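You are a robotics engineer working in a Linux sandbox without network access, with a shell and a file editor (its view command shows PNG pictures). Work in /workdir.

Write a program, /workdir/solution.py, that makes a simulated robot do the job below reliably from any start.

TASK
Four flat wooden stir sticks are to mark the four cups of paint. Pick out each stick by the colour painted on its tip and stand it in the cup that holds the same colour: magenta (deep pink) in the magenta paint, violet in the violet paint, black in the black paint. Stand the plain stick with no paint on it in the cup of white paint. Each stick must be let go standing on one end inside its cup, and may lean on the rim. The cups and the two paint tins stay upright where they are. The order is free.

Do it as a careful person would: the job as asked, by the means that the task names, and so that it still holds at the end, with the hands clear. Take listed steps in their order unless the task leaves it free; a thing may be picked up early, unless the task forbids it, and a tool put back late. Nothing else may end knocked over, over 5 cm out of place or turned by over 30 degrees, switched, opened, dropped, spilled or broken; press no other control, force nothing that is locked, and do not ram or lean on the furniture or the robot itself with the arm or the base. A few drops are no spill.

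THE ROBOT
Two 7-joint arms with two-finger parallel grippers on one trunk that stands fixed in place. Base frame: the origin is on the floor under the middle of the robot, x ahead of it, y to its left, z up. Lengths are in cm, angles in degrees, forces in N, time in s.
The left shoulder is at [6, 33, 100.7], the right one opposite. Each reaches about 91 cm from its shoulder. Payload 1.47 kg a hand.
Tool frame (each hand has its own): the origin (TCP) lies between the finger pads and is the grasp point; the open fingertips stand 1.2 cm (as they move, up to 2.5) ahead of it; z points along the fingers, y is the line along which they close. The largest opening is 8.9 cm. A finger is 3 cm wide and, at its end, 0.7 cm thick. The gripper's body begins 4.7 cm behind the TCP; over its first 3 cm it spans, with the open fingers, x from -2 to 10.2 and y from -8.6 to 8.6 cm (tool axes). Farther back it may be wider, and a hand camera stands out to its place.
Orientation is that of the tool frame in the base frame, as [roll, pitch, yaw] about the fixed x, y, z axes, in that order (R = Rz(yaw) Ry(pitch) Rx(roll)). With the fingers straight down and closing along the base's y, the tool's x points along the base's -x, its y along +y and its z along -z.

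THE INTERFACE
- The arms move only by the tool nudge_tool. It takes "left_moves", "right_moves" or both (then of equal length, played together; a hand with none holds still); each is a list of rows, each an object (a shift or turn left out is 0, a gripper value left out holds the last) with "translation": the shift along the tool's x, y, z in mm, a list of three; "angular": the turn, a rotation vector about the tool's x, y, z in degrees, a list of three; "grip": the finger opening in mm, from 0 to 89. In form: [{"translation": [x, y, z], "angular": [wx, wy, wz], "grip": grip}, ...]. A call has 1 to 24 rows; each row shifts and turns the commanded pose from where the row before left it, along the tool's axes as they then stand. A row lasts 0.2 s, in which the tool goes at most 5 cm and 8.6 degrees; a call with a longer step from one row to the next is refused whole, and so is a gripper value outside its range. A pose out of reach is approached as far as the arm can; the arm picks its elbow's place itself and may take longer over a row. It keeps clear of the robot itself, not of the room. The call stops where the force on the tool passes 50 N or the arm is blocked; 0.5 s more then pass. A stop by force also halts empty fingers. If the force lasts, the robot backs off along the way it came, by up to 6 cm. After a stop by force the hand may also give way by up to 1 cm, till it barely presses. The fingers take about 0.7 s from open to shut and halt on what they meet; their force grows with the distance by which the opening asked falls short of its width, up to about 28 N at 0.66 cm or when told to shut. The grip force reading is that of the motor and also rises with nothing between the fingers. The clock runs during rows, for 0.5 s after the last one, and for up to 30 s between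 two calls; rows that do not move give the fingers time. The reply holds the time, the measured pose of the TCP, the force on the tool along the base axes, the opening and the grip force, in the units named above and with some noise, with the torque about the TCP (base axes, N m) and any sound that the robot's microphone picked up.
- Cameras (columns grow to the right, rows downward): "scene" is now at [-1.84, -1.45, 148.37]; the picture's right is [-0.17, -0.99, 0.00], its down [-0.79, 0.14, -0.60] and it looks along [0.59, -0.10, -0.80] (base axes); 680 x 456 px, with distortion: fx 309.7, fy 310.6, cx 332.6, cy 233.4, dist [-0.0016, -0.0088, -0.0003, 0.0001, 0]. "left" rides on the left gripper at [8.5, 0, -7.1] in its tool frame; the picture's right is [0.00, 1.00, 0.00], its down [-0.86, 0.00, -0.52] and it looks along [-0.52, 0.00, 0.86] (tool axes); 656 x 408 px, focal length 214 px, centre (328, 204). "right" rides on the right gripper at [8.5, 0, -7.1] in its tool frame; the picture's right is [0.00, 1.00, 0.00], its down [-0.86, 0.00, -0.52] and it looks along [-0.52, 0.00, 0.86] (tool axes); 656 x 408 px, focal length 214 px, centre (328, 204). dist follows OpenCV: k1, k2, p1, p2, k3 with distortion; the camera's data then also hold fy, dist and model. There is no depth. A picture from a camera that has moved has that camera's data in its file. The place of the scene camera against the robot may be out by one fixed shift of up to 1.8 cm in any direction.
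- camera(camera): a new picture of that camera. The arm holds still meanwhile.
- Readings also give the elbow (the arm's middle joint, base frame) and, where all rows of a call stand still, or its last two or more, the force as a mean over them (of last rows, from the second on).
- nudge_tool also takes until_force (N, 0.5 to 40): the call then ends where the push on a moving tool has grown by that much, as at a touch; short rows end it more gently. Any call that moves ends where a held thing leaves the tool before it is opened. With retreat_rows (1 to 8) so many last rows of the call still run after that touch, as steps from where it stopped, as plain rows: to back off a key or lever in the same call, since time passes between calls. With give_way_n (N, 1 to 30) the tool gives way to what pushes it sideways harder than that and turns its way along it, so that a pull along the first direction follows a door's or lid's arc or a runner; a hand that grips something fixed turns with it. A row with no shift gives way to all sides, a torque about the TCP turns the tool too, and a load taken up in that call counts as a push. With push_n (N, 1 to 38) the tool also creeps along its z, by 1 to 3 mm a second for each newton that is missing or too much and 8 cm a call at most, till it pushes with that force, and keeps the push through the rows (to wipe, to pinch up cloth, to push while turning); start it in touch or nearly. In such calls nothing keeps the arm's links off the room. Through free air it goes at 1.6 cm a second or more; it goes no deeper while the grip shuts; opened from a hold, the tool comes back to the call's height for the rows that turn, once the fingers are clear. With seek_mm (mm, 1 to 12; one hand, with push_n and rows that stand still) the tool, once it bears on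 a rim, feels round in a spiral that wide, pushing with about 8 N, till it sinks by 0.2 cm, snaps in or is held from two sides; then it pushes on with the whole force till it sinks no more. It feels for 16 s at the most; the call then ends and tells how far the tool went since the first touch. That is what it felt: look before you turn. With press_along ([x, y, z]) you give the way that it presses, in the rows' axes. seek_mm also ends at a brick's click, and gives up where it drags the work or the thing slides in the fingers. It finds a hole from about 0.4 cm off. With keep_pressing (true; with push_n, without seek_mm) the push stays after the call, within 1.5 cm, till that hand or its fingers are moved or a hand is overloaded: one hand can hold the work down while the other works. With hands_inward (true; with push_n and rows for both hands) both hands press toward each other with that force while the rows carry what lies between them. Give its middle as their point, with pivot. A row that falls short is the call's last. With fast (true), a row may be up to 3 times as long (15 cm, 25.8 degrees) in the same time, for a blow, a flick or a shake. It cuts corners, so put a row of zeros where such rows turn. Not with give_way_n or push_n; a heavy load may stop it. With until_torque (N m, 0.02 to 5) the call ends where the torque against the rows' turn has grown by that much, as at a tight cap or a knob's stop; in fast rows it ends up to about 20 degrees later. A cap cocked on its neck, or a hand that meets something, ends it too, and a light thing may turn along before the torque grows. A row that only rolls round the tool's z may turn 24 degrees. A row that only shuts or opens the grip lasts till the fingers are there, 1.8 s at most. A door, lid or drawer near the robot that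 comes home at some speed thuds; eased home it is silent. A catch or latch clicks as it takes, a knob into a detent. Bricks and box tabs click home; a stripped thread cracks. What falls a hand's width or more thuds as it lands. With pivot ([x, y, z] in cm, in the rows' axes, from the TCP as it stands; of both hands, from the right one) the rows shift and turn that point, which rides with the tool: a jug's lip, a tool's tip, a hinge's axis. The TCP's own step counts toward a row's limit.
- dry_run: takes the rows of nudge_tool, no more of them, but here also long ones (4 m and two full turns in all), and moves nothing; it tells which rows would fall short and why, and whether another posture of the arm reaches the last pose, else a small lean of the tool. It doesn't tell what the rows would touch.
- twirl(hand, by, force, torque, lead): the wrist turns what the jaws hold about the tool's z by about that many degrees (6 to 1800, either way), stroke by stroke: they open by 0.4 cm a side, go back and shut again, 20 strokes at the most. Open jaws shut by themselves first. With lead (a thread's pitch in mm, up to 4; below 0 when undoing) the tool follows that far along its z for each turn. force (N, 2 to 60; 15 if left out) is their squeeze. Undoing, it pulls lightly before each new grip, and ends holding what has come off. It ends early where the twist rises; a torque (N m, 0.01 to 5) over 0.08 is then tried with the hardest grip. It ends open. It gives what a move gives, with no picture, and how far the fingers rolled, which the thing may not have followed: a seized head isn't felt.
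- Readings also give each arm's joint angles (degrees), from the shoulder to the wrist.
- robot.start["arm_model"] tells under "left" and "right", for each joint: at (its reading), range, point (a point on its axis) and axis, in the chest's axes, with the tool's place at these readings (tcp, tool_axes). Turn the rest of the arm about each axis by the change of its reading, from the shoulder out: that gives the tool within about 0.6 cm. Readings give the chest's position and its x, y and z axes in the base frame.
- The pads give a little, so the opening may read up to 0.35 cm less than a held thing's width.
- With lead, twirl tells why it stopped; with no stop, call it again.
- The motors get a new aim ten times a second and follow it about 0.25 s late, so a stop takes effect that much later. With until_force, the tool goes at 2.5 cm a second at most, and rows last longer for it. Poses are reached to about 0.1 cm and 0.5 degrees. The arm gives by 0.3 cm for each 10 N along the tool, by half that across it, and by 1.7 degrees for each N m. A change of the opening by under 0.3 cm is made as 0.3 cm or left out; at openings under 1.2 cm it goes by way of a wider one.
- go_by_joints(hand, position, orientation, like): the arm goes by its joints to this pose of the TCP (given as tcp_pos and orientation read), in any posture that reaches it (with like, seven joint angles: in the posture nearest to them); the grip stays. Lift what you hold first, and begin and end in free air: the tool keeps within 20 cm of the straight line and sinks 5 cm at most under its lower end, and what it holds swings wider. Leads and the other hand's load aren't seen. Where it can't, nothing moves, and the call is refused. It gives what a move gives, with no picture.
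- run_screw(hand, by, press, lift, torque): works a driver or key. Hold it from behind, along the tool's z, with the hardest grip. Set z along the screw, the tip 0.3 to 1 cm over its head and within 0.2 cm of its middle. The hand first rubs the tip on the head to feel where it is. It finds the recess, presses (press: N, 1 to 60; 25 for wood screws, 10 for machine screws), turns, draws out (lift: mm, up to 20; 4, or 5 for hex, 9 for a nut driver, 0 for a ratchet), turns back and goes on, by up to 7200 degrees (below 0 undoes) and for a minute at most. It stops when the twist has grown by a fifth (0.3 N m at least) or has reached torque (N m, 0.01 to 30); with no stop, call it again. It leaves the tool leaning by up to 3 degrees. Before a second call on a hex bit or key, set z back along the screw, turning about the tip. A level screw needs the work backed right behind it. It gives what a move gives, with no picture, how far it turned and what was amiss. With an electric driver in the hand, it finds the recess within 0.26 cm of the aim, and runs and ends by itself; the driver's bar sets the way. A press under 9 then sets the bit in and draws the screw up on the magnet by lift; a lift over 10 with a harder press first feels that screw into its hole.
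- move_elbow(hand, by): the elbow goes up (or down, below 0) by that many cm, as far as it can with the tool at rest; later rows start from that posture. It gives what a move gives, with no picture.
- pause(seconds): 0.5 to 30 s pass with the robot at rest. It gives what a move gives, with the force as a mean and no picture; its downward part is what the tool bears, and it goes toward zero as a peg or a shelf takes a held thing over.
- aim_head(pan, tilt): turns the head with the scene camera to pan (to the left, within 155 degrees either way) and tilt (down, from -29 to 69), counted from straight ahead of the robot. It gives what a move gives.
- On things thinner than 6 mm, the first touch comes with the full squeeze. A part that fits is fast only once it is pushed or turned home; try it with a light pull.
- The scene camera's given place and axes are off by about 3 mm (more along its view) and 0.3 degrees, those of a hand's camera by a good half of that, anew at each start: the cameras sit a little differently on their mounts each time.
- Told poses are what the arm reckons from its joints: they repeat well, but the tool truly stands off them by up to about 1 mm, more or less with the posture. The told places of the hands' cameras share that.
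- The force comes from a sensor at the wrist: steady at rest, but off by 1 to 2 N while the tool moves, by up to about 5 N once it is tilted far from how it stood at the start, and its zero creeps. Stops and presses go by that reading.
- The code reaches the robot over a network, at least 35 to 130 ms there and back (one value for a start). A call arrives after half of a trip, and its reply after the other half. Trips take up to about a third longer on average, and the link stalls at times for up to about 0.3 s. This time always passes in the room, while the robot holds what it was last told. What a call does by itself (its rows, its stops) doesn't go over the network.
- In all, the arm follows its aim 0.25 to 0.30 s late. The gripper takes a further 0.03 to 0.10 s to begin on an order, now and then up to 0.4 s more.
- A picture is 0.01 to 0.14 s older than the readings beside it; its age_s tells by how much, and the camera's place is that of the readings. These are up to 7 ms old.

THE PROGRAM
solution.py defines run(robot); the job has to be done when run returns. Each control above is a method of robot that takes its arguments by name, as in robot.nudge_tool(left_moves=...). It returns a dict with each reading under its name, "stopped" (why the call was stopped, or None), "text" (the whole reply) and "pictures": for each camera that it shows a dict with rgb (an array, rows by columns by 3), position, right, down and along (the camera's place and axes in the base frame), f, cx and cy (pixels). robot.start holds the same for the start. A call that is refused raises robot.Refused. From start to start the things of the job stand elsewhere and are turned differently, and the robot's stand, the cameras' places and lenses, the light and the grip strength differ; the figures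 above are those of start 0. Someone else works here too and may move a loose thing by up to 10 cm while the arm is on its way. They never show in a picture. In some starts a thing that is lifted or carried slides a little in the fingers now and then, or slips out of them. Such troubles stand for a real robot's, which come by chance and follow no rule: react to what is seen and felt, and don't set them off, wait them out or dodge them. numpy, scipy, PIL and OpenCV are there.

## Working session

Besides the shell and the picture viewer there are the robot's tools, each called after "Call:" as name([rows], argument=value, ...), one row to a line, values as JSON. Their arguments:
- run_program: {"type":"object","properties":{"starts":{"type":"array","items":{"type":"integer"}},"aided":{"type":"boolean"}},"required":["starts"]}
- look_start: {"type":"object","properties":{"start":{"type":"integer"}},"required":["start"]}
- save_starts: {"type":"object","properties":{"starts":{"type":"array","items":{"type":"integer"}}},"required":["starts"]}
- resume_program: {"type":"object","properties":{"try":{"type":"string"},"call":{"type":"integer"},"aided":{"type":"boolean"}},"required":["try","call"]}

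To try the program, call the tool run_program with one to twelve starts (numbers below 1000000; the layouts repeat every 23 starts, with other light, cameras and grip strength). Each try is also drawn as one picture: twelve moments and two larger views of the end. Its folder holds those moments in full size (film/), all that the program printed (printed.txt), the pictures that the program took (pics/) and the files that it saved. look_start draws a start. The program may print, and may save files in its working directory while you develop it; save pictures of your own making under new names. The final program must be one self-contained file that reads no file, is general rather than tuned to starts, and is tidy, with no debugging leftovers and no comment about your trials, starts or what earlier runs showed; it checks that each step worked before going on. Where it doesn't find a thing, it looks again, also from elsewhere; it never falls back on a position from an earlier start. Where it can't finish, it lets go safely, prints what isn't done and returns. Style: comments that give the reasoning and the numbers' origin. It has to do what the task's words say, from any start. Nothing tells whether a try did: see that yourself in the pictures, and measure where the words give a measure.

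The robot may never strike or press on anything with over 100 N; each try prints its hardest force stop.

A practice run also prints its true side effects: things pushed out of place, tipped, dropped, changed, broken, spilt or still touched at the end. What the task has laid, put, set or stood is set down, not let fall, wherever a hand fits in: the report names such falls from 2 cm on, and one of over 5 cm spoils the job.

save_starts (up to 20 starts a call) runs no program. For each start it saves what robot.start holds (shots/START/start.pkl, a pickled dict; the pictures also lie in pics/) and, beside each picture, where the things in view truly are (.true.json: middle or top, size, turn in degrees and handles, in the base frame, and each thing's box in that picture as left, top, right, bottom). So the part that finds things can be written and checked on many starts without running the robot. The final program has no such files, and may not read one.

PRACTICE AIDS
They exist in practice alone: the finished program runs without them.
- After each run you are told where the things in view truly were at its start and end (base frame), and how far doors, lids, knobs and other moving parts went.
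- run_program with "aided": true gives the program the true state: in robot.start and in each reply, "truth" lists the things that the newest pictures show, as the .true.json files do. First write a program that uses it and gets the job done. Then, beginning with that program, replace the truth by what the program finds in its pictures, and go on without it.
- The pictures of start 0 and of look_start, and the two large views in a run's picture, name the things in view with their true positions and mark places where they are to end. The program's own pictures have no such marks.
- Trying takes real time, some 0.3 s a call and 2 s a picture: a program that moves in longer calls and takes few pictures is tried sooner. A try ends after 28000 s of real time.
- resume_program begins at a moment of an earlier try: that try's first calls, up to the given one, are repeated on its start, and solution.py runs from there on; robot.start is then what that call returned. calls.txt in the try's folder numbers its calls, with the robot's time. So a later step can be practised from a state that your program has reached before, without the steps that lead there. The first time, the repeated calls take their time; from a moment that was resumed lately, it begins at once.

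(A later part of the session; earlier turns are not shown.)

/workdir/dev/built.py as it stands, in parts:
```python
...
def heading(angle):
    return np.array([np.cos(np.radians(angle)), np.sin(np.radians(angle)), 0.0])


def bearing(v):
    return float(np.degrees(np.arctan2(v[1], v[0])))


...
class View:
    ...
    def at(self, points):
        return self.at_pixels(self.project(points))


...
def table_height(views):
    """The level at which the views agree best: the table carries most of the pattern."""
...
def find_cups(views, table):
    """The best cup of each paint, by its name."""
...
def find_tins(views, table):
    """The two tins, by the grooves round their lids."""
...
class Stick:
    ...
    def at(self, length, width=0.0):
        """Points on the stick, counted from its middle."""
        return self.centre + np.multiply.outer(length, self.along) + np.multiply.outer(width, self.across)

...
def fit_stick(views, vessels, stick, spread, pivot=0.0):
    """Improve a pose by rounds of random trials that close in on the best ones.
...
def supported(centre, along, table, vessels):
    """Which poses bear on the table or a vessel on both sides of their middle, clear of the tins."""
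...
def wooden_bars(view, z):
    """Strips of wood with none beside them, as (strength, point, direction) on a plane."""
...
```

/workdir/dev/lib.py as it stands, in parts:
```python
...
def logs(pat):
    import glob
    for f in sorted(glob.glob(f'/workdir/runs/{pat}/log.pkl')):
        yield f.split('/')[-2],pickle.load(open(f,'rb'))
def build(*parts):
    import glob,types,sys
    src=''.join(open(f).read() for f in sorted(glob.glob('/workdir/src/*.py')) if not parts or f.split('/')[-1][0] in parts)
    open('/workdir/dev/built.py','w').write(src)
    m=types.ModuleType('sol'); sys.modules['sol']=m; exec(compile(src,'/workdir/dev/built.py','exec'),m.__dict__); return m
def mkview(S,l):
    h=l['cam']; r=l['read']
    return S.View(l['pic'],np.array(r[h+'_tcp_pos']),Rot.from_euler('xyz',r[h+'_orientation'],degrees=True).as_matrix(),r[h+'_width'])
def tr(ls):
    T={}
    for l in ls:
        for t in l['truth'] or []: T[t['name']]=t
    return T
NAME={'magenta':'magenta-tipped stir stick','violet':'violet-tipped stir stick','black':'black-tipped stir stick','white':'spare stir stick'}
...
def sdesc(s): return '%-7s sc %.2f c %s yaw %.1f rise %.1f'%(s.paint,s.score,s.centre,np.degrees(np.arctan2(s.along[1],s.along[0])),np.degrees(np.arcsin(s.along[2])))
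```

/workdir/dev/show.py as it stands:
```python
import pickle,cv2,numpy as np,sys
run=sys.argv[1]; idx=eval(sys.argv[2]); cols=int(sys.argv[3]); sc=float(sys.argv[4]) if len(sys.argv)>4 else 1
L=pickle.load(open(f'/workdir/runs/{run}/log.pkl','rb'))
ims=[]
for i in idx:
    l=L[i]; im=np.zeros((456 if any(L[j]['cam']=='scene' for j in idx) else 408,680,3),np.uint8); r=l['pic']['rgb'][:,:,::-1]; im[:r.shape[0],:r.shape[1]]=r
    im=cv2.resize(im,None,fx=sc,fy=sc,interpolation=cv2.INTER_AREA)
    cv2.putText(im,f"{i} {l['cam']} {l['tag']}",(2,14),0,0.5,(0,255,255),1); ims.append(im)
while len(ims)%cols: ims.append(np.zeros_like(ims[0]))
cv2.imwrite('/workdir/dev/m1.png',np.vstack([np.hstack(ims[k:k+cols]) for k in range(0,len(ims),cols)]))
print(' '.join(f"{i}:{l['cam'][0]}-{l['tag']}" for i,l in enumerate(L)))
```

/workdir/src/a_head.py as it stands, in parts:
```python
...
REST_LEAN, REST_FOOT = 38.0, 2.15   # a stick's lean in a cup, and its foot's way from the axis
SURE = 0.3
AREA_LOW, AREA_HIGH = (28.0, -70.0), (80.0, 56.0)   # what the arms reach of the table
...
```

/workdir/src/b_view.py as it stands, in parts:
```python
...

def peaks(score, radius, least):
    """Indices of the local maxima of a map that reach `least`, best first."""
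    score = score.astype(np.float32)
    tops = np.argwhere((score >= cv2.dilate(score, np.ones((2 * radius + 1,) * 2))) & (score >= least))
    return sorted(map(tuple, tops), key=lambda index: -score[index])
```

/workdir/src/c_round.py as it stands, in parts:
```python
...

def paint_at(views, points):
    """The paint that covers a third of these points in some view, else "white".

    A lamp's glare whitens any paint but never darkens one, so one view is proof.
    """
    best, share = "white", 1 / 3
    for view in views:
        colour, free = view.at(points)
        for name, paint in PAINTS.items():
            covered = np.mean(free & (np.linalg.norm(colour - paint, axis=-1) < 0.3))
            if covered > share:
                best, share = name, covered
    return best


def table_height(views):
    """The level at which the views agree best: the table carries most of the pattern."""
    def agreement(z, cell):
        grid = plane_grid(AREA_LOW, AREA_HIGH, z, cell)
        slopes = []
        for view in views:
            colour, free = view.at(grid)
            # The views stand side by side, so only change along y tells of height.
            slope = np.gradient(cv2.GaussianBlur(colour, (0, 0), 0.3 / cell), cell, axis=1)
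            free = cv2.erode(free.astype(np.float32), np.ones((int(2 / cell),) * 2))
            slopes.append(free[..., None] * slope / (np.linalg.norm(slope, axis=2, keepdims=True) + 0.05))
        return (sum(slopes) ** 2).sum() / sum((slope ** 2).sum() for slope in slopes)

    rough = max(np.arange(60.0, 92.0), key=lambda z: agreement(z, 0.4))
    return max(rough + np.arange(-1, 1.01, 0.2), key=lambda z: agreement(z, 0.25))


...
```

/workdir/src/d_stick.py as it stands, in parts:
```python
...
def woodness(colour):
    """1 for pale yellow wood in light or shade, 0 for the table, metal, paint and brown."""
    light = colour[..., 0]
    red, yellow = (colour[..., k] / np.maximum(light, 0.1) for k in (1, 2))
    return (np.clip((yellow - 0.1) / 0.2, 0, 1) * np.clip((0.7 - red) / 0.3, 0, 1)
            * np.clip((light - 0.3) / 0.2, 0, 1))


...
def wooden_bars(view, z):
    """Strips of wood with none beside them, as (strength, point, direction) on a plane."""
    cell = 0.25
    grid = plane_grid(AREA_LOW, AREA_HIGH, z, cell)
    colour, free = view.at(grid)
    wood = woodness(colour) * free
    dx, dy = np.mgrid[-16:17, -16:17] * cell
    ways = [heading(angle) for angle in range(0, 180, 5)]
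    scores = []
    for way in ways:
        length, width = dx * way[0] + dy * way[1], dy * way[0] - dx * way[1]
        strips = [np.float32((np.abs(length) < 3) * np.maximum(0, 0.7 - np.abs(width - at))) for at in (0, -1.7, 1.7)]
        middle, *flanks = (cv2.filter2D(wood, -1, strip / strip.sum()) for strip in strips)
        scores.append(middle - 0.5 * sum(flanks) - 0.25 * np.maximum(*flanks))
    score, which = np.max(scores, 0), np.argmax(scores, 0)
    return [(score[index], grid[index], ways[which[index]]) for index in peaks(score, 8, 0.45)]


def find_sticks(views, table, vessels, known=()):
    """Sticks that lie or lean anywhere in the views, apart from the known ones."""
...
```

View /workdir/dev/m1.png

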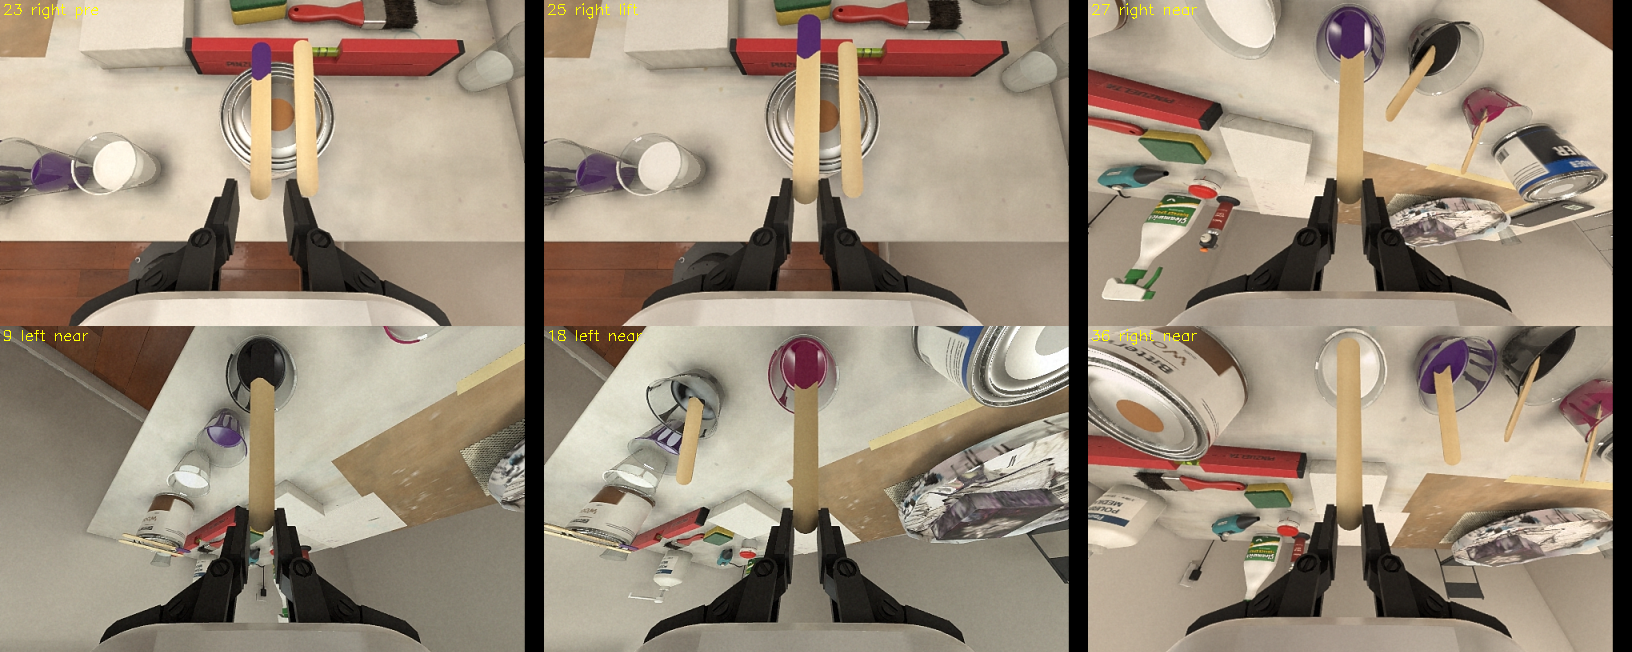

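```bash
cd /workdir; python - <<'E'
s=open('src/d_stick.py').read()
s=s.replace("np.clip((light - 0.3) / 0.2, 0, 1)","np.clip((light - 0.12) / 0.15, 0, 1)")
open('src/d_stick.py','w').write(s)
E
cat > dev/t_lost.py <<'E'
import sys,time; sys.path.insert(0,'dev')
from lib import *
S=build('a','b','c','d')
for n,L in logs('007*'):
    V=[mkview(S,l) for l in L[:4]]; z=S.table_height(V); cups=S.find_cups(V,z); tins=S.find_tins(V,z); ves=tins+list(cups.values())
    print(n,' '.join(f"{i}:{l['cam'][0]}-{l['tag']}" for i,l in enumerate(L)))
    idx=[i for i,l in enumerate(L) if l['tag']=='lost']
    for k in range(0,len(idx),3):
        part=[L[i] for i in idx[k:k+3]]; W=[mkview(S,l) for l in part]; T=tr(L[:idx[k]+3])
        print('  views',idx[k:k+3],[w.origin.round() for w in W])
        st=S.find_sticks(W,z,ves)
        for c,nm in NAME.items():
            t=T[nm]; m=[s for s in st if np.linalg.norm(s.centre-t['centre'])<2]
            if t['centre'][2]<87.5 or t['yaw']!=0 or not m: print('     ',c,t['centre'],t['yaw'],t['tilt'],'->',*[sdesc(s) for s in m])
        for s in st:
            if min(np.linalg.norm(s.centre-T[nm]['centre']) for nm in NAME.values())>=2: print('      FALSE',sdesc(s))
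E
python dev/t_lost.py | sed 's/array//g'
```

```text
007_start10 0:l-survey 1:r-survey 2:l-survey 3:r-survey 4:l-lost 5:l-lost 6:l-lost 7:l-lost 8:l-lost 9:l-lost 10:l-topabove 11:l-toppre 12:l-toplift 13:r-lost 14:r-lost 15:r-lost 16:r-topabove 17:r-toppre 18:r-toplift 19:r-lost 20:r-lost 21:r-lost 22:r-topabove 23:r-toppre 24:r-toplift
  views [4, 5, 6] [([ 52.,  -4., 122.]), ([ 59.,  10., 122.]), ([ 49.,  16., 122.])]
      black [54.6, -5.6, 83.1] -168.0 44 -> white   sc 0.84 c [54.66 -5.4  83.35] yaw 11.7 rise 42.7
  views [7, 8, 9] [([ 52.,  25., 122.]), ([ 59.,  39., 122.]), ([ 49.,  45., 122.])]
      magenta [62.4, 23.3, 87.9] -12.0 0 -> magenta sc 0.81 c [62.45 23.49 87.84] yaw -11.7 rise 1.3
      violet [59.7, -45.6, 87.9] 0.0 0 ->
      black [54.6, -5.6, 83.1] -168.0 44 -> black   sc 0.82 c [54.71 -5.56 82.92] yaw -170.2 rise -42.9
      white [60.0, -49.6, 87.9] 0.0 0 ->
  views [13, 14, 15] [([ 52., -18., 122.]), ([ 59., -32., 122.]), ([ 49., -38., 122.])]
      magenta [62.5, 23.6, 87.9] -12.0 0 -> magenta sc 0.85 c [62.78 23.75 87.41] yaw -1.9 rise -8.3
      violet [63.2, -22.8, 76.1] -134.0 180 -> violet  sc 0.80 c [ 63.22 -22.68  75.68] yaw -134.6 rise 4.1
      black [54.6, -5.6, 83.1] -168.0 44 -> white   sc 0.85 c [54.27 -6.07 83.09] yaw 17.8 rise 38.3
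      FALSE white   sc 0.43 c [ 82.82 -43.82  76.21] yaw 96.5 rise 0.9
  views [19, 20, 21] [([ 52., -43., 122.]), ([ 59., -57., 122.]), ([ 49., -63., 122.])]
      magenta [62.5, 23.6, 87.9] -12.0 0 ->
      violet [63.2, -22.8, 76.1] -134.0 180 -> violet  sc 0.82 c [ 63.29 -22.66  75.73] yaw -133.4 rise 2.0
      black [54.6, -5.6, 83.1] -168.0 44 -> white   sc 0.81 c [54.57 -5.59 82.72] yaw 14.2 rise 43.0
      white [58.6, -47.7, 87.9] -41.0 0 -> white   sc 0.83 c [ 58.45 -47.8   87.58] yaw -41.5 rise 0.1
      FALSE white   sc 0.34 c [ 82.82 -41.74  76.48] yaw 89.8 rise -3.2
007_start7 0:l-survey 1:r-survey 2:l-survey 3:r-survey 4:l-lost 5:l-lost 6:l-lost 7:l-topabove 8:l-toppre 9:l-toplift 10:l-lost 11:l-lost 12:l-lost 13:r-lost 14:r-lost 15:r-lost 16:r-lost 17:r-lost 18:r-lost
  views [4, 5, 6] [([ 52.,  15., 122.]), ([ 59.,  29., 122.]), ([ 49.,  35., 122.])]
      violet [49.7, -48.6, 87.9] 0.0 0 ->
      black [51.0, 9.2, 76.1] -18.0 180 -> black   sc 0.82 c [50.9   9.09 76.36] yaw -19.3 rise -2.5
      white [50.0, -52.6, 87.9] 0.0 0 ->
      FALSE black   sc 0.35 c [ 51.81 -37.61  83.07] yaw -72.8 rise -31.7
      FALSE white   sc 0.30 c [ 46.34 -37.34  81.39] yaw 90.4 rise -42.0
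  views [10, 11, 12] [([ 52.,  10., 122.]), ([ 59.,  24., 122.]), ([ 49.,  30., 122.])]
      magenta [43.4, 8.9, 82.4] -170.0 52 -> white   sc 0.73 c [43.68  8.85 83.09] yaw 15.3 rise 55.1
      violet [49.7, -48.6, 87.9] 0.0 0 ->
      black [50.9, 8.8, 76.1] -18.0 180 -> black   sc 0.78 c [50.86  8.73 76.44] yaw -20.0 rise -4.2
      white [50.0, -52.6, 87.9] 0.0 0 ->
      FALSE white   sc 0.32 c [ 44.86 -51.46  77.91] yaw 85.4 rise -10.8
  views [13, 14, 15] [([ 52., -37., 122.]), ([ 59., -51., 122.]), ([ 49., -57., 122.])]
      magenta [43.4, 8.9, 82.4] -170.0 52 -> white   sc 0.67 c [43.9  10.33 81.66] yaw -118.6 rise -5.6
      violet [56.6, -48.6, 76.1] 122.0 0 -> violet  sc 0.68 c [ 56.76 -48.9   76.43] yaw 121.6 rise 4.9
      black [50.9, 8.8, 76.1] -18.0 180 ->
      FALSE white   sc 0.83 c [47.82  9.33 75.81] yaw -17.2 rise -0.6
  views [16, 17, 18] [([ 52., -39., 122.]), ([ 59., -52., 122.]), ([ 49., -59., 122.])]
      magenta [43.4, 8.9, 82.4] -170.0 52 -> white   sc 0.53 c [42.78  9.04 80.73] yaw -136.8 rise -31.9
      violet [56.6, -48.6, 76.1] 122.0 0 -> violet  sc 0.72 c [ 56.73 -48.94  76.51] yaw 121.8 rise 7.8
      black [50.9, 8.8, 76.1] -18.0 180 ->
      white [60.6, -34.9, 78.6] -133.0 155 ->
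      FALSE white   sc 0.80 c [47.99  8.86 76.08] yaw 164.1 rise 1.0
      FALSE white   sc 0.69 c [45.16 15.61 80.29] yaw -102.1 rise 14.6
      FALSE white   sc 0.58 c [ 58.89 -37.14  76.51] yaw -133.8 rise -3.3
007_start8 0:l-survey 1:r-survey 2:l-survey 3:r-survey 4:l-lost 5:l-lost 6:l-lost 7:l-lost 8:l-lost 9:l-lost 10:r-lost 11:r-lost 12:r-lost 13:r-topabove 14:r-toppre 15:r-toplift 16:r-lost 17:r-lost 18:r-lost 19:r-topabove 20:r-toppre 21:r-toplift
  views [4, 5, 6] [([ 52.,  17., 122.]), ([ 59.,  31., 122.]), ([ 49.,  37., 122.])]
      violet [54.7, -45.1, 87.9] 0.0 0 ->
      black [54.4, 15.4, 76.1] -67.0 180 -> black   sc 0.66 c [54.3  15.31 76.47] yaw -66.2 rise -3.0
      white [55.0, -49.1, 87.9] 0.0 0 ->
      FALSE white   sc 0.40 c [ 78.58 -44.62  76.45] yaw -82.5 rise 1.7
  views [7, 8, 9] [([ 52.,  22., 122.]), ([ 59.,  36., 122.]), ([ 49.,  42., 122.])]
      magenta [48.7, 20.6, 76.1] -62.0 180 -> white   sc 0.73 c [48.57 20.68 76.11] yaw -62.8 rise 0.1
      violet [54.7, -45.1, 87.9] 0.0 0 ->
      black [54.4, 15.4, 76.1] -67.0 180 -> black   sc 0.65 c [54.36 15.4  76.42] yaw -67.5 rise -1.8
      white [55.0, -49.1, 87.9] 0.0 0 ->
      FALSE black   sc 0.32 c [82.14 50.45 76.89] yaw -97.8 rise 4.8
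  views [10, 11, 12] [([ 52., -19., 122.]), ([ 59., -34., 122.]), ([ 49., -39., 122.])]
      magenta [48.7, 20.6, 76.1] -62.0 180 -> magenta sc 0.73 c [48.34 20.66 75.89] yaw -62.7 rise 1.8
      violet [54.9, -21.3, 76.1] -92.0 0 -> violet  sc 0.80 c [ 54.76 -21.15  76.3 ] yaw -92.2 rise 5.7
      black [54.4, 15.4, 76.1] -67.0 180 -> black   sc 0.85 c [54.11 15.06 76.16] yaw -66.9 rise 0.6
      FALSE white   sc 0.48 c [ 78.43 -43.96  76.45] yaw -83.3 rise 3.4
  views [16, 17, 18] [([ 52., -46., 122.]), ([ 59., -60., 122.]), ([ 49., -66., 122.])]
      magenta [48.7, 20.6, 76.1] -62.0 180 ->
      violet [55.2, -21.3, 76.1] -92.0 0 -> violet  sc 0.83 c [ 54.91 -21.28  76.21] yaw -91.9 rise 2.1
      black [54.4, 15.4, 76.1] -67.0 180 ->
      white [54.8, -49.7, 87.9] -39.0 0 ->
007_start9 0:l-survey 1:r-survey 2:l-survey 3:r-survey 4:l-lost 5:l-lost 6:l-lost 7:l-topabove 8:l-toppre 9:l-toplift 10:l-lost 11:l-lost 12:l-lost 13:r-lost 14:r-lost 15:r-lost 16:r-topabove 17:r-toppre 18:r-toplift 19:r-lost 20:r-lost 21:r-lost 22:r-topabove 23:r-toppre 24:r-toplift
  views [4, 5, 6] [([ 52.,  18., 122.]), ([ 59.,  32., 122.]), ([ 49.,  38., 122.])]
      violet [59.7, -49.4, 87.9] 0.0 0 ->
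      black [62.7, -0.9, 76.1] -107.0 180 -> black   sc 0.77 c [62.8 -0.9 76. ] yaw -107.2 rise -0.0
      white [60.0, -53.4, 87.9] 0.0 0 ->
  views [10, 11, 12] [([ 52.,   7., 122.]), ([ 59.,  21., 122.]), ([ 49.,  27., 122.])]
      magenta [57.0, 6.6, 82.3] -168.0 52 -> white   sc 0.79 c [57.07  6.46 82.11] yaw 16.1 rise 51.0
      violet [59.7, -49.4, 87.9] 0.0 0 ->
      black [62.5, -0.9, 76.1] -107.0 180 -> black   sc 0.71 c [62.78 -0.93 75.76] yaw -108.0 rise 0.8
      white [60.0, -53.4, 87.9] 0.0 0 ->
  views [13, 14, 15] [([ 52., -33., 122.]), ([ 59., -47., 122.]), ([ 49., -53., 122.])]
      magenta [57.0, 6.6, 82.3] -168.0 52 -> white   sc 0.67 c [57.28  6.65 81.54] yaw 13.7 rise 51.2
      violet [56.5, -27.0, 76.1] -110.0 0 -> violet  sc 0.80 c [ 56.77 -27.15  75.87] yaw -110.4 rise 3.6
      black [62.5, -0.9, 76.1] -107.0 180 -> black   sc 0.83 c [62.77 -1.44 75.95] yaw -107.2 rise 0.7
      FALSE white   sc 0.54 c [ 83.49 -54.34  76.62] yaw -82.1 rise -0.5
  views [19, 20, 21] [([ 52., -50., 122.]), ([ 59., -64., 122.]), ([ 49., -70., 122.])]
      magenta [57.0, 6.6, 82.3] -168.0 52 -> white   sc 0.65 c [57.22  6.61 81.54] yaw 75.3 rise -23.5
      violet [56.5, -27.0, 76.1] -110.0 0 -> violet  sc 0.80 c [ 56.87 -27.4   76.2 ] yaw -109.4 rise 3.9
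      black [62.5, -0.9, 76.1] -107.0 180 -> black   sc 0.83 c [62.9  -1.15 75.64] yaw -107.0 rise 0.0
      white [59.7, -54.3, 87.9] -41.0 0 -> white   sc 0.84 c [ 59.61 -54.57  87.67] yaw -42.4 rise 3.9
```

```bash
cd /workdir; python dev/show.py 007_start8 "[16,17,18,7,8,9]" 3 0.8 >/dev/null; cat > /tmp/t.py <<'E'
import sys,time; sys.path.insert(0,'dev')
from lib import *
S=build('a','b','c','d')
for n,L in logs('007_start8'):
    V=[mkview(S,l) for l in L[:4]]; z=S.table_height(V); cups=S.find_cups(V,z); tins=S.find_tins(V,z); ves=tins+list(cups.values())
    W=[mkview(S,l) for l in L[16:19]]
    for w in W: print([(round(float(b[0]),2),b[1][:2],round(S.bearing(b[2]))) for b in S.wooden_bars(w,z+5.9)][:8])
    a=S.heading(-39); s=S.Stick(np.array([54.8,-49.7,87.9]),a,np.cross(S.UP,a))
    f=S.fit_stick(W,ves,s,(0.7,0.5,0.5,4,3)); print(sdesc(f),S.supported(f.centre[None],f.along[None],z,ves))
    for w in W: print(w.at(s.at(np.arange(-7,7.1,2)))[0].T)
E
python /tmp/t.py | sed 's/array//g'
```

```text
[(1.0, ([ 54.5 , -24.75]), 90), (1.0, ([ 54.5, -24.5]), 90), (1.0, ([ 54.5 , -24.25]), 90), (1.0, ([ 54.5, -24. ]), 90), (1.0, ([ 54.5 , -23.75]), 90), (1.0, ([ 54.5, -23.5]), 90), (1.0, ([ 54.5 , -23.25]), 90), (1.0, ([ 54.5, -23. ]), 90)]
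[(1.0, ([ 55.5, -26.5]), 90), (1.0, ([ 55.5 , -26.25]), 90), (1.0, ([ 55.5, -26. ]), 90), (1.0, ([ 55.5 , -25.75]), 90), (1.0, ([ 55.5, -25.5]), 90), (1.0, ([ 55.5 , -25.25]), 90), (1.0, ([ 55.5, -25. ]), 90), (1.0, ([ 55.5 , -24.75]), 90)]
[(1.0, ([ 54.  , -27.25]), 90), (1.0, ([ 54., -27.]), 90), (1.0, ([ 54.  , -26.75]), 90), (1.0, ([ 54. , -26.5]), 90), (1.0, ([ 54.  , -26.25]), 90), (1.0, ([ 54., -26.]), 90), (1.0, ([ 54.25, -27.25]), 90), (1.0, ([ 54.25, -27.  ]), 90)]
None    sc 0.85 c [ 54.59 -49.75  87.7 ] yaw -38.6 rise 0.3 [ True]
[[1.1  1.1  1.1  1.09 1.08 1.08 1.07 1.03]
 [0.15 0.14 0.14 0.15 0.16 0.12 0.15 0.19]
 [0.48 0.47 0.47 0.47 0.49 0.47 0.49 0.5 ]]
[[1.1  1.09 1.08 1.09 1.1  1.14 1.11 1.09]
 [0.21 0.2  0.18 0.18 0.16 0.14 0.16 0.18]
 [0.55 0.55 0.52 0.53 0.5  0.5  0.49 0.51]]
[[1.2  1.2  1.23 1.19 1.2  1.17 1.16 1.14]
 [0.12 0.16 0.15 0.12 0.14 0.15 0.17 0.18]
 [0.52 0.52 0.51 0.51 0.52 0.54 0.57 0.53]]
```

View /workdir/dev/m1.png

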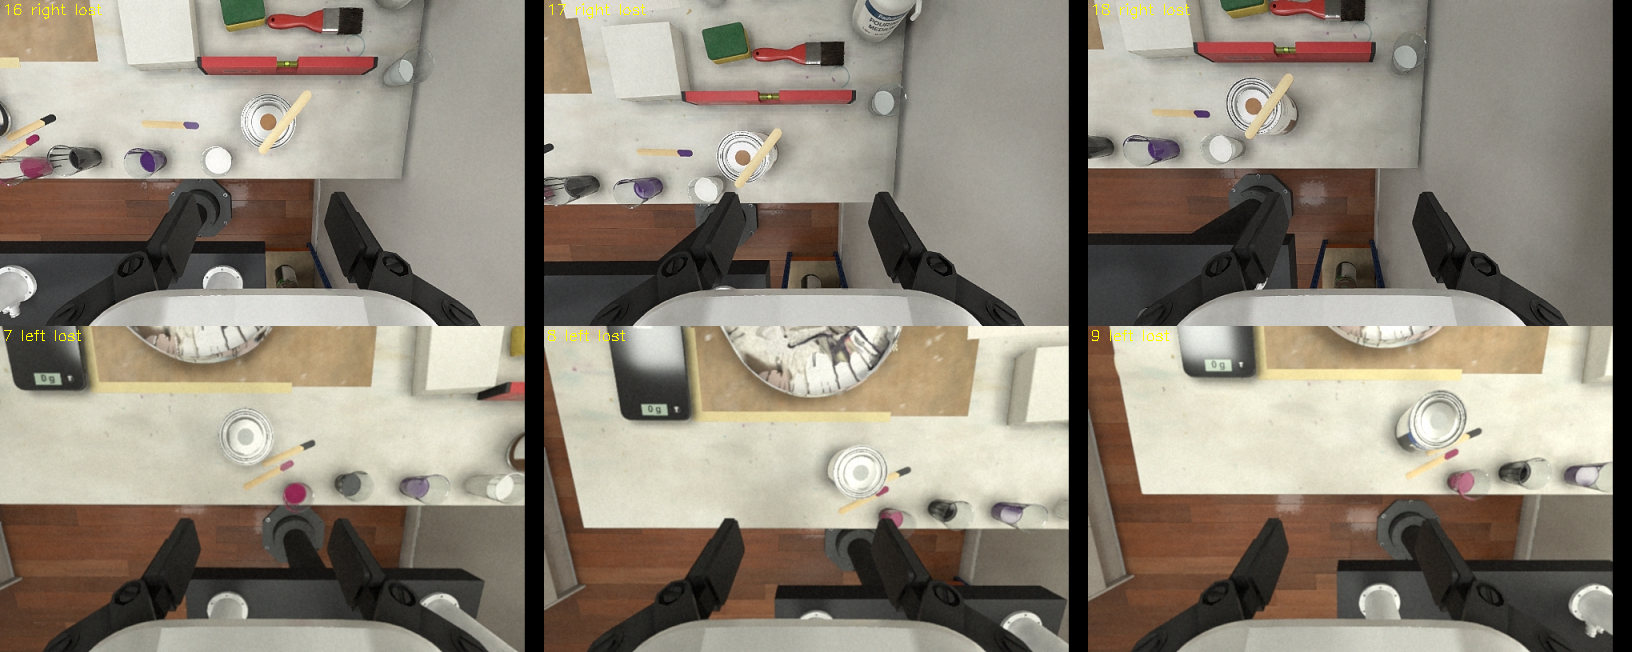

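```bash
cd /workdir; python - <<'E'
s=open('src/b_view.py').read()
s=s[:s.index('def peaks')]+'''def peaks(score, radius, least):
    """Indices of a map's maxima that reach `least`, best first and `radius` cells apart."""
    score, found = score.copy(), []
    while score.max() >= least:
        row, column = np.unravel_index(score.argmax(), score.shape)
        score[max(row - radius, 0):row + radius + 1, max(column - radius, 0):column + radius + 1] = -np.inf
        found.append((row, column))
    return found


'''
open('src/b_view.py','w').write(s)
s=open('src/c_round.py').read()
s='''def paint_at(views, points):
    """The paint that covers a third of these points in some view, else "white".

    A lamp's glare whitens any paint but never darkens one, so one view is proof.
    """
    best, share = "white", 1 / 3
    for view in views:
        colour, free = view.at(points)
        light, red, yellow = np.moveaxis(colour, -1, 0)
        # Out of the glare they read (0.45, 1.2, 0), (0.4, 0.35, -0.6) and (0.2, 0, 0).
        for paint, match in (("magenta", (red > 0.5) & (np.abs(yellow) < 0.25)),
                             ("violet", (red > 0.12) & (yellow < -0.35)),
                             ("black", (light < 0.45) & (np.hypot(red, yellow) < 0.15))):
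            if np.mean(match & free) > share:
                best, share = paint, np.mean(match & free)
    return best


'''+s[s.index('def table_height'):]
open('src/c_round.py','w').write(s)
s=open('src/d_stick.py').read()
s=s.replace("peaks(score, 8, 0.45)","peaks(score, 14, 0.45)")
open('src/d_stick.py','w').write(s)
E
sed -i 's/^SURE = 0.3/SURE = 0.5/' src/a_head.py
python dev/t_lost.py | sed 's/array//g' | grep -v -e '87.9\] 0.0 0 ->$' -e '^007' | cut -c1-130
```

```text
  views [4, 5, 6] [([ 52.,  -4., 122.]), ([ 59.,  10., 122.]), ([ 49.,  16., 122.])]
      black [54.6, -5.6, 83.1] -168.0 44 -> white   sc 0.84 c [54.66 -5.4  83.35] yaw 11.7 rise 42.7
  views [7, 8, 9] [([ 52.,  25., 122.]), ([ 59.,  39., 122.]), ([ 49.,  45., 122.])]
      magenta [62.4, 23.3, 87.9] -12.0 0 -> magenta sc 0.81 c [62.45 23.49 87.84] yaw -11.7 rise 1.3
      black [54.6, -5.6, 83.1] -168.0 44 -> black   sc 0.82 c [54.71 -5.56 82.92] yaw -170.2 rise -42.9
  views [13, 14, 15] [([ 52., -18., 122.]), ([ 59., -32., 122.]), ([ 49., -38., 122.])]
      magenta [62.5, 23.6, 87.9] -12.0 0 -> magenta sc 0.85 c [62.78 23.75 87.41] yaw -1.9 rise -8.3
      violet [63.2, -22.8, 76.1] -134.0 180 -> violet  sc 0.80 c [ 63.22 -22.68  75.68] yaw -134.6 rise 4.1
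      black [54.6, -5.6, 83.1] -168.0 44 -> white   sc 0.85 c [54.27 -6.07 83.09] yaw 17.8 rise 38.3
  views [19, 20, 21] [([ 52., -43., 122.]), ([ 59., -57., 122.]), ([ 49., -63., 122.])]
      magenta [62.5, 23.6, 87.9] -12.0 0 ->
      violet [63.2, -22.8, 76.1] -134.0 180 -> violet  sc 0.82 c [ 63.29 -22.66  75.73] yaw -133.4 rise 2.0
      black [54.6, -5.6, 83.1] -168.0 44 -> white   sc 0.81 c [54.57 -5.59 82.72] yaw 14.2 rise 43.0
      white [58.6, -47.7, 87.9] -41.0 0 -> white   sc 0.83 c [ 58.45 -47.8   87.58] yaw -41.5 rise 0.1
  views [4, 5, 6] [([ 52.,  15., 122.]), ([ 59.,  29., 122.]), ([ 49.,  35., 122.])]
      black [51.0, 9.2, 76.1] -18.0 180 -> black   sc 0.82 c [50.9   9.09 76.36] yaw -19.3 rise -2.5
  views [10, 11, 12] [([ 52.,  10., 122.]), ([ 59.,  24., 122.]), ([ 49.,  30., 122.])]
      magenta [43.4, 8.9, 82.4] -170.0 52 -> white   sc 0.73 c [43.68  8.85 83.09] yaw 15.3 rise 55.1
      black [50.9, 8.8, 76.1] -18.0 180 -> black   sc 0.78 c [50.86  8.73 76.44] yaw -20.0 rise -4.2
  views [13, 14, 15] [([ 52., -37., 122.]), ([ 59., -51., 122.]), ([ 49., -57., 122.])]
      magenta [43.4, 8.9, 82.4] -170.0 52 -> magenta sc 0.67 c [43.9  10.33 81.66] yaw -118.6 rise -5.6
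      violet [56.6, -48.6, 76.1] 122.0 0 -> violet  sc 0.68 c [ 56.76 -48.9   76.43] yaw 121.6 rise 4.9
      black [50.9, 8.8, 76.1] -18.0 180 ->
      FALSE white   sc 0.83 c [47.82  9.33 75.81] yaw -17.2 rise -0.6
  views [16, 17, 18] [([ 52., -39., 122.]), ([ 59., -52., 122.]), ([ 49., -59., 122.])]
      magenta [43.4, 8.9, 82.4] -170.0 52 -> white   sc 0.53 c [42.78  9.04 80.73] yaw -136.8 rise -31.9
      violet [56.6, -48.6, 76.1] 122.0 0 -> violet  sc 0.72 c [ 56.73 -48.94  76.51] yaw 121.8 rise 7.8
      black [50.9, 8.8, 76.1] -18.0 180 ->
      white [60.6, -34.9, 78.6] -133.0 155 ->
      FALSE magenta sc 0.80 c [47.99  8.86 76.08] yaw 164.1 rise 1.0
      FALSE white   sc 0.69 c [45.16 15.61 80.29] yaw -102.1 rise 14.6
      FALSE white   sc 0.58 c [ 58.89 -37.14  76.51] yaw -133.8 rise -3.3
  views [4, 5, 6] [([ 52.,  17., 122.]), ([ 59.,  31., 122.]), ([ 49.,  37., 122.])]
      black [54.4, 15.4, 76.1] -67.0 180 -> black   sc 0.66 c [54.3  15.31 76.47] yaw -66.2 rise -3.0
  views [7, 8, 9] [([ 52.,  22., 122.]), ([ 59.,  36., 122.]), ([ 49.,  42., 122.])]
      magenta [48.7, 20.6, 76.1] -62.0 180 -> magenta sc 0.73 c [48.57 20.68 76.11] yaw -62.8 rise 0.1
      black [54.4, 15.4, 76.1] -67.0 180 -> black   sc 0.65 c [54.36 15.4  76.42] yaw -67.5 rise -1.8
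  views [10, 11, 12] [([ 52., -19., 122.]), ([ 59., -34., 122.]), ([ 49., -39., 122.])]
      magenta [48.7, 20.6, 76.1] -62.0 180 -> magenta sc 0.73 c [48.34 20.66 75.89] yaw -62.7 rise 1.8
      violet [54.9, -21.3, 76.1] -92.0 0 -> violet  sc 0.80 c [ 54.76 -21.15  76.3 ] yaw -92.2 rise 5.7
      black [54.4, 15.4, 76.1] -67.0 180 -> black   sc 0.85 c [54.11 15.06 76.16] yaw -66.9 rise 0.6
  views [16, 17, 18] [([ 52., -46., 122.]), ([ 59., -60., 122.]), ([ 49., -66., 122.])]
      magenta [48.7, 20.6, 76.1] -62.0 180 ->
      violet [55.2, -21.3, 76.1] -92.0 0 -> violet  sc 0.83 c [ 54.91 -21.28  76.21] yaw -91.9 rise 2.1
      black [54.4, 15.4, 76.1] -67.0 180 -> black   sc 0.86 c [54.09 14.22 76.64] yaw -67.7 rise 0.5
      white [54.8, -49.7, 87.9] -39.0 0 -> white   sc 0.85 c [ 54.58 -49.75  87.7 ] yaw -38.9 rise 1.3
      FALSE white   sc 0.73 c [48.52 13.32 81.42] yaw 105.3 rise -19.6
  views [4, 5, 6] [([ 52.,  18., 122.]), ([ 59.,  32., 122.]), ([ 49.,  38., 122.])]
      black [62.7, -0.9, 76.1] -107.0 180 -> black   sc 0.77 c [62.8 -0.9 76. ] yaw -107.2 rise -0.0
  views [10, 11, 12] [([ 52.,   7., 122.]), ([ 59.,  21., 122.]), ([ 49.,  27., 122.])]
      magenta [57.0, 6.6, 82.3] -168.0 52 -> white   sc 0.79 c [57.07  6.46 82.11] yaw 16.1 rise 51.0
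      black [62.5, -0.9, 76.1] -107.0 180 -> black   sc 0.71 c [62.78 -0.93 75.76] yaw -108.0 rise 0.8
  views [13, 14, 15] [([ 52., -33., 122.]), ([ 59., -47., 122.]), ([ 49., -53., 122.])]
      magenta [57.0, 6.6, 82.3] -168.0 52 -> white   sc 0.67 c [57.28  6.65 81.54] yaw 13.7 rise 51.2
      violet [56.5, -27.0, 76.1] -110.0 0 -> violet  sc 0.80 c [ 56.77 -27.15  75.87] yaw -110.4 rise 3.6
      black [62.5, -0.9, 76.1] -107.0 180 -> black   sc 0.83 c [62.77 -1.44 75.95] yaw -107.2 rise 0.7
      FALSE white   sc 0.54 c [ 83.49 -54.34  76.62] yaw -82.1 rise -0.5
  views [19, 20, 21] [([ 52., -50., 122.]), ([ 59., -64., 122.]), ([ 49., -70., 122.])]
      magenta [57.0, 6.6, 82.3] -168.0 52 -> white   sc 0.65 c [57.22  6.61 81.54] yaw 75.3 rise -23.5
      violet [56.5, -27.0, 76.1] -110.0 0 -> violet  sc 0.80 c [ 56.87 -27.4   76.2 ] yaw -109.4 rise 3.9
      black [62.5, -0.9, 76.1] -107.0 180 -> black   sc 0.83 c [62.9  -1.15 75.64] yaw -107.0 rise 0.0
      white [59.7, -54.3, 87.9] -41.0 0 -> white   sc 0.84 c [ 59.61 -54.57  87.67] yaw -42.4 rise 3.9
```

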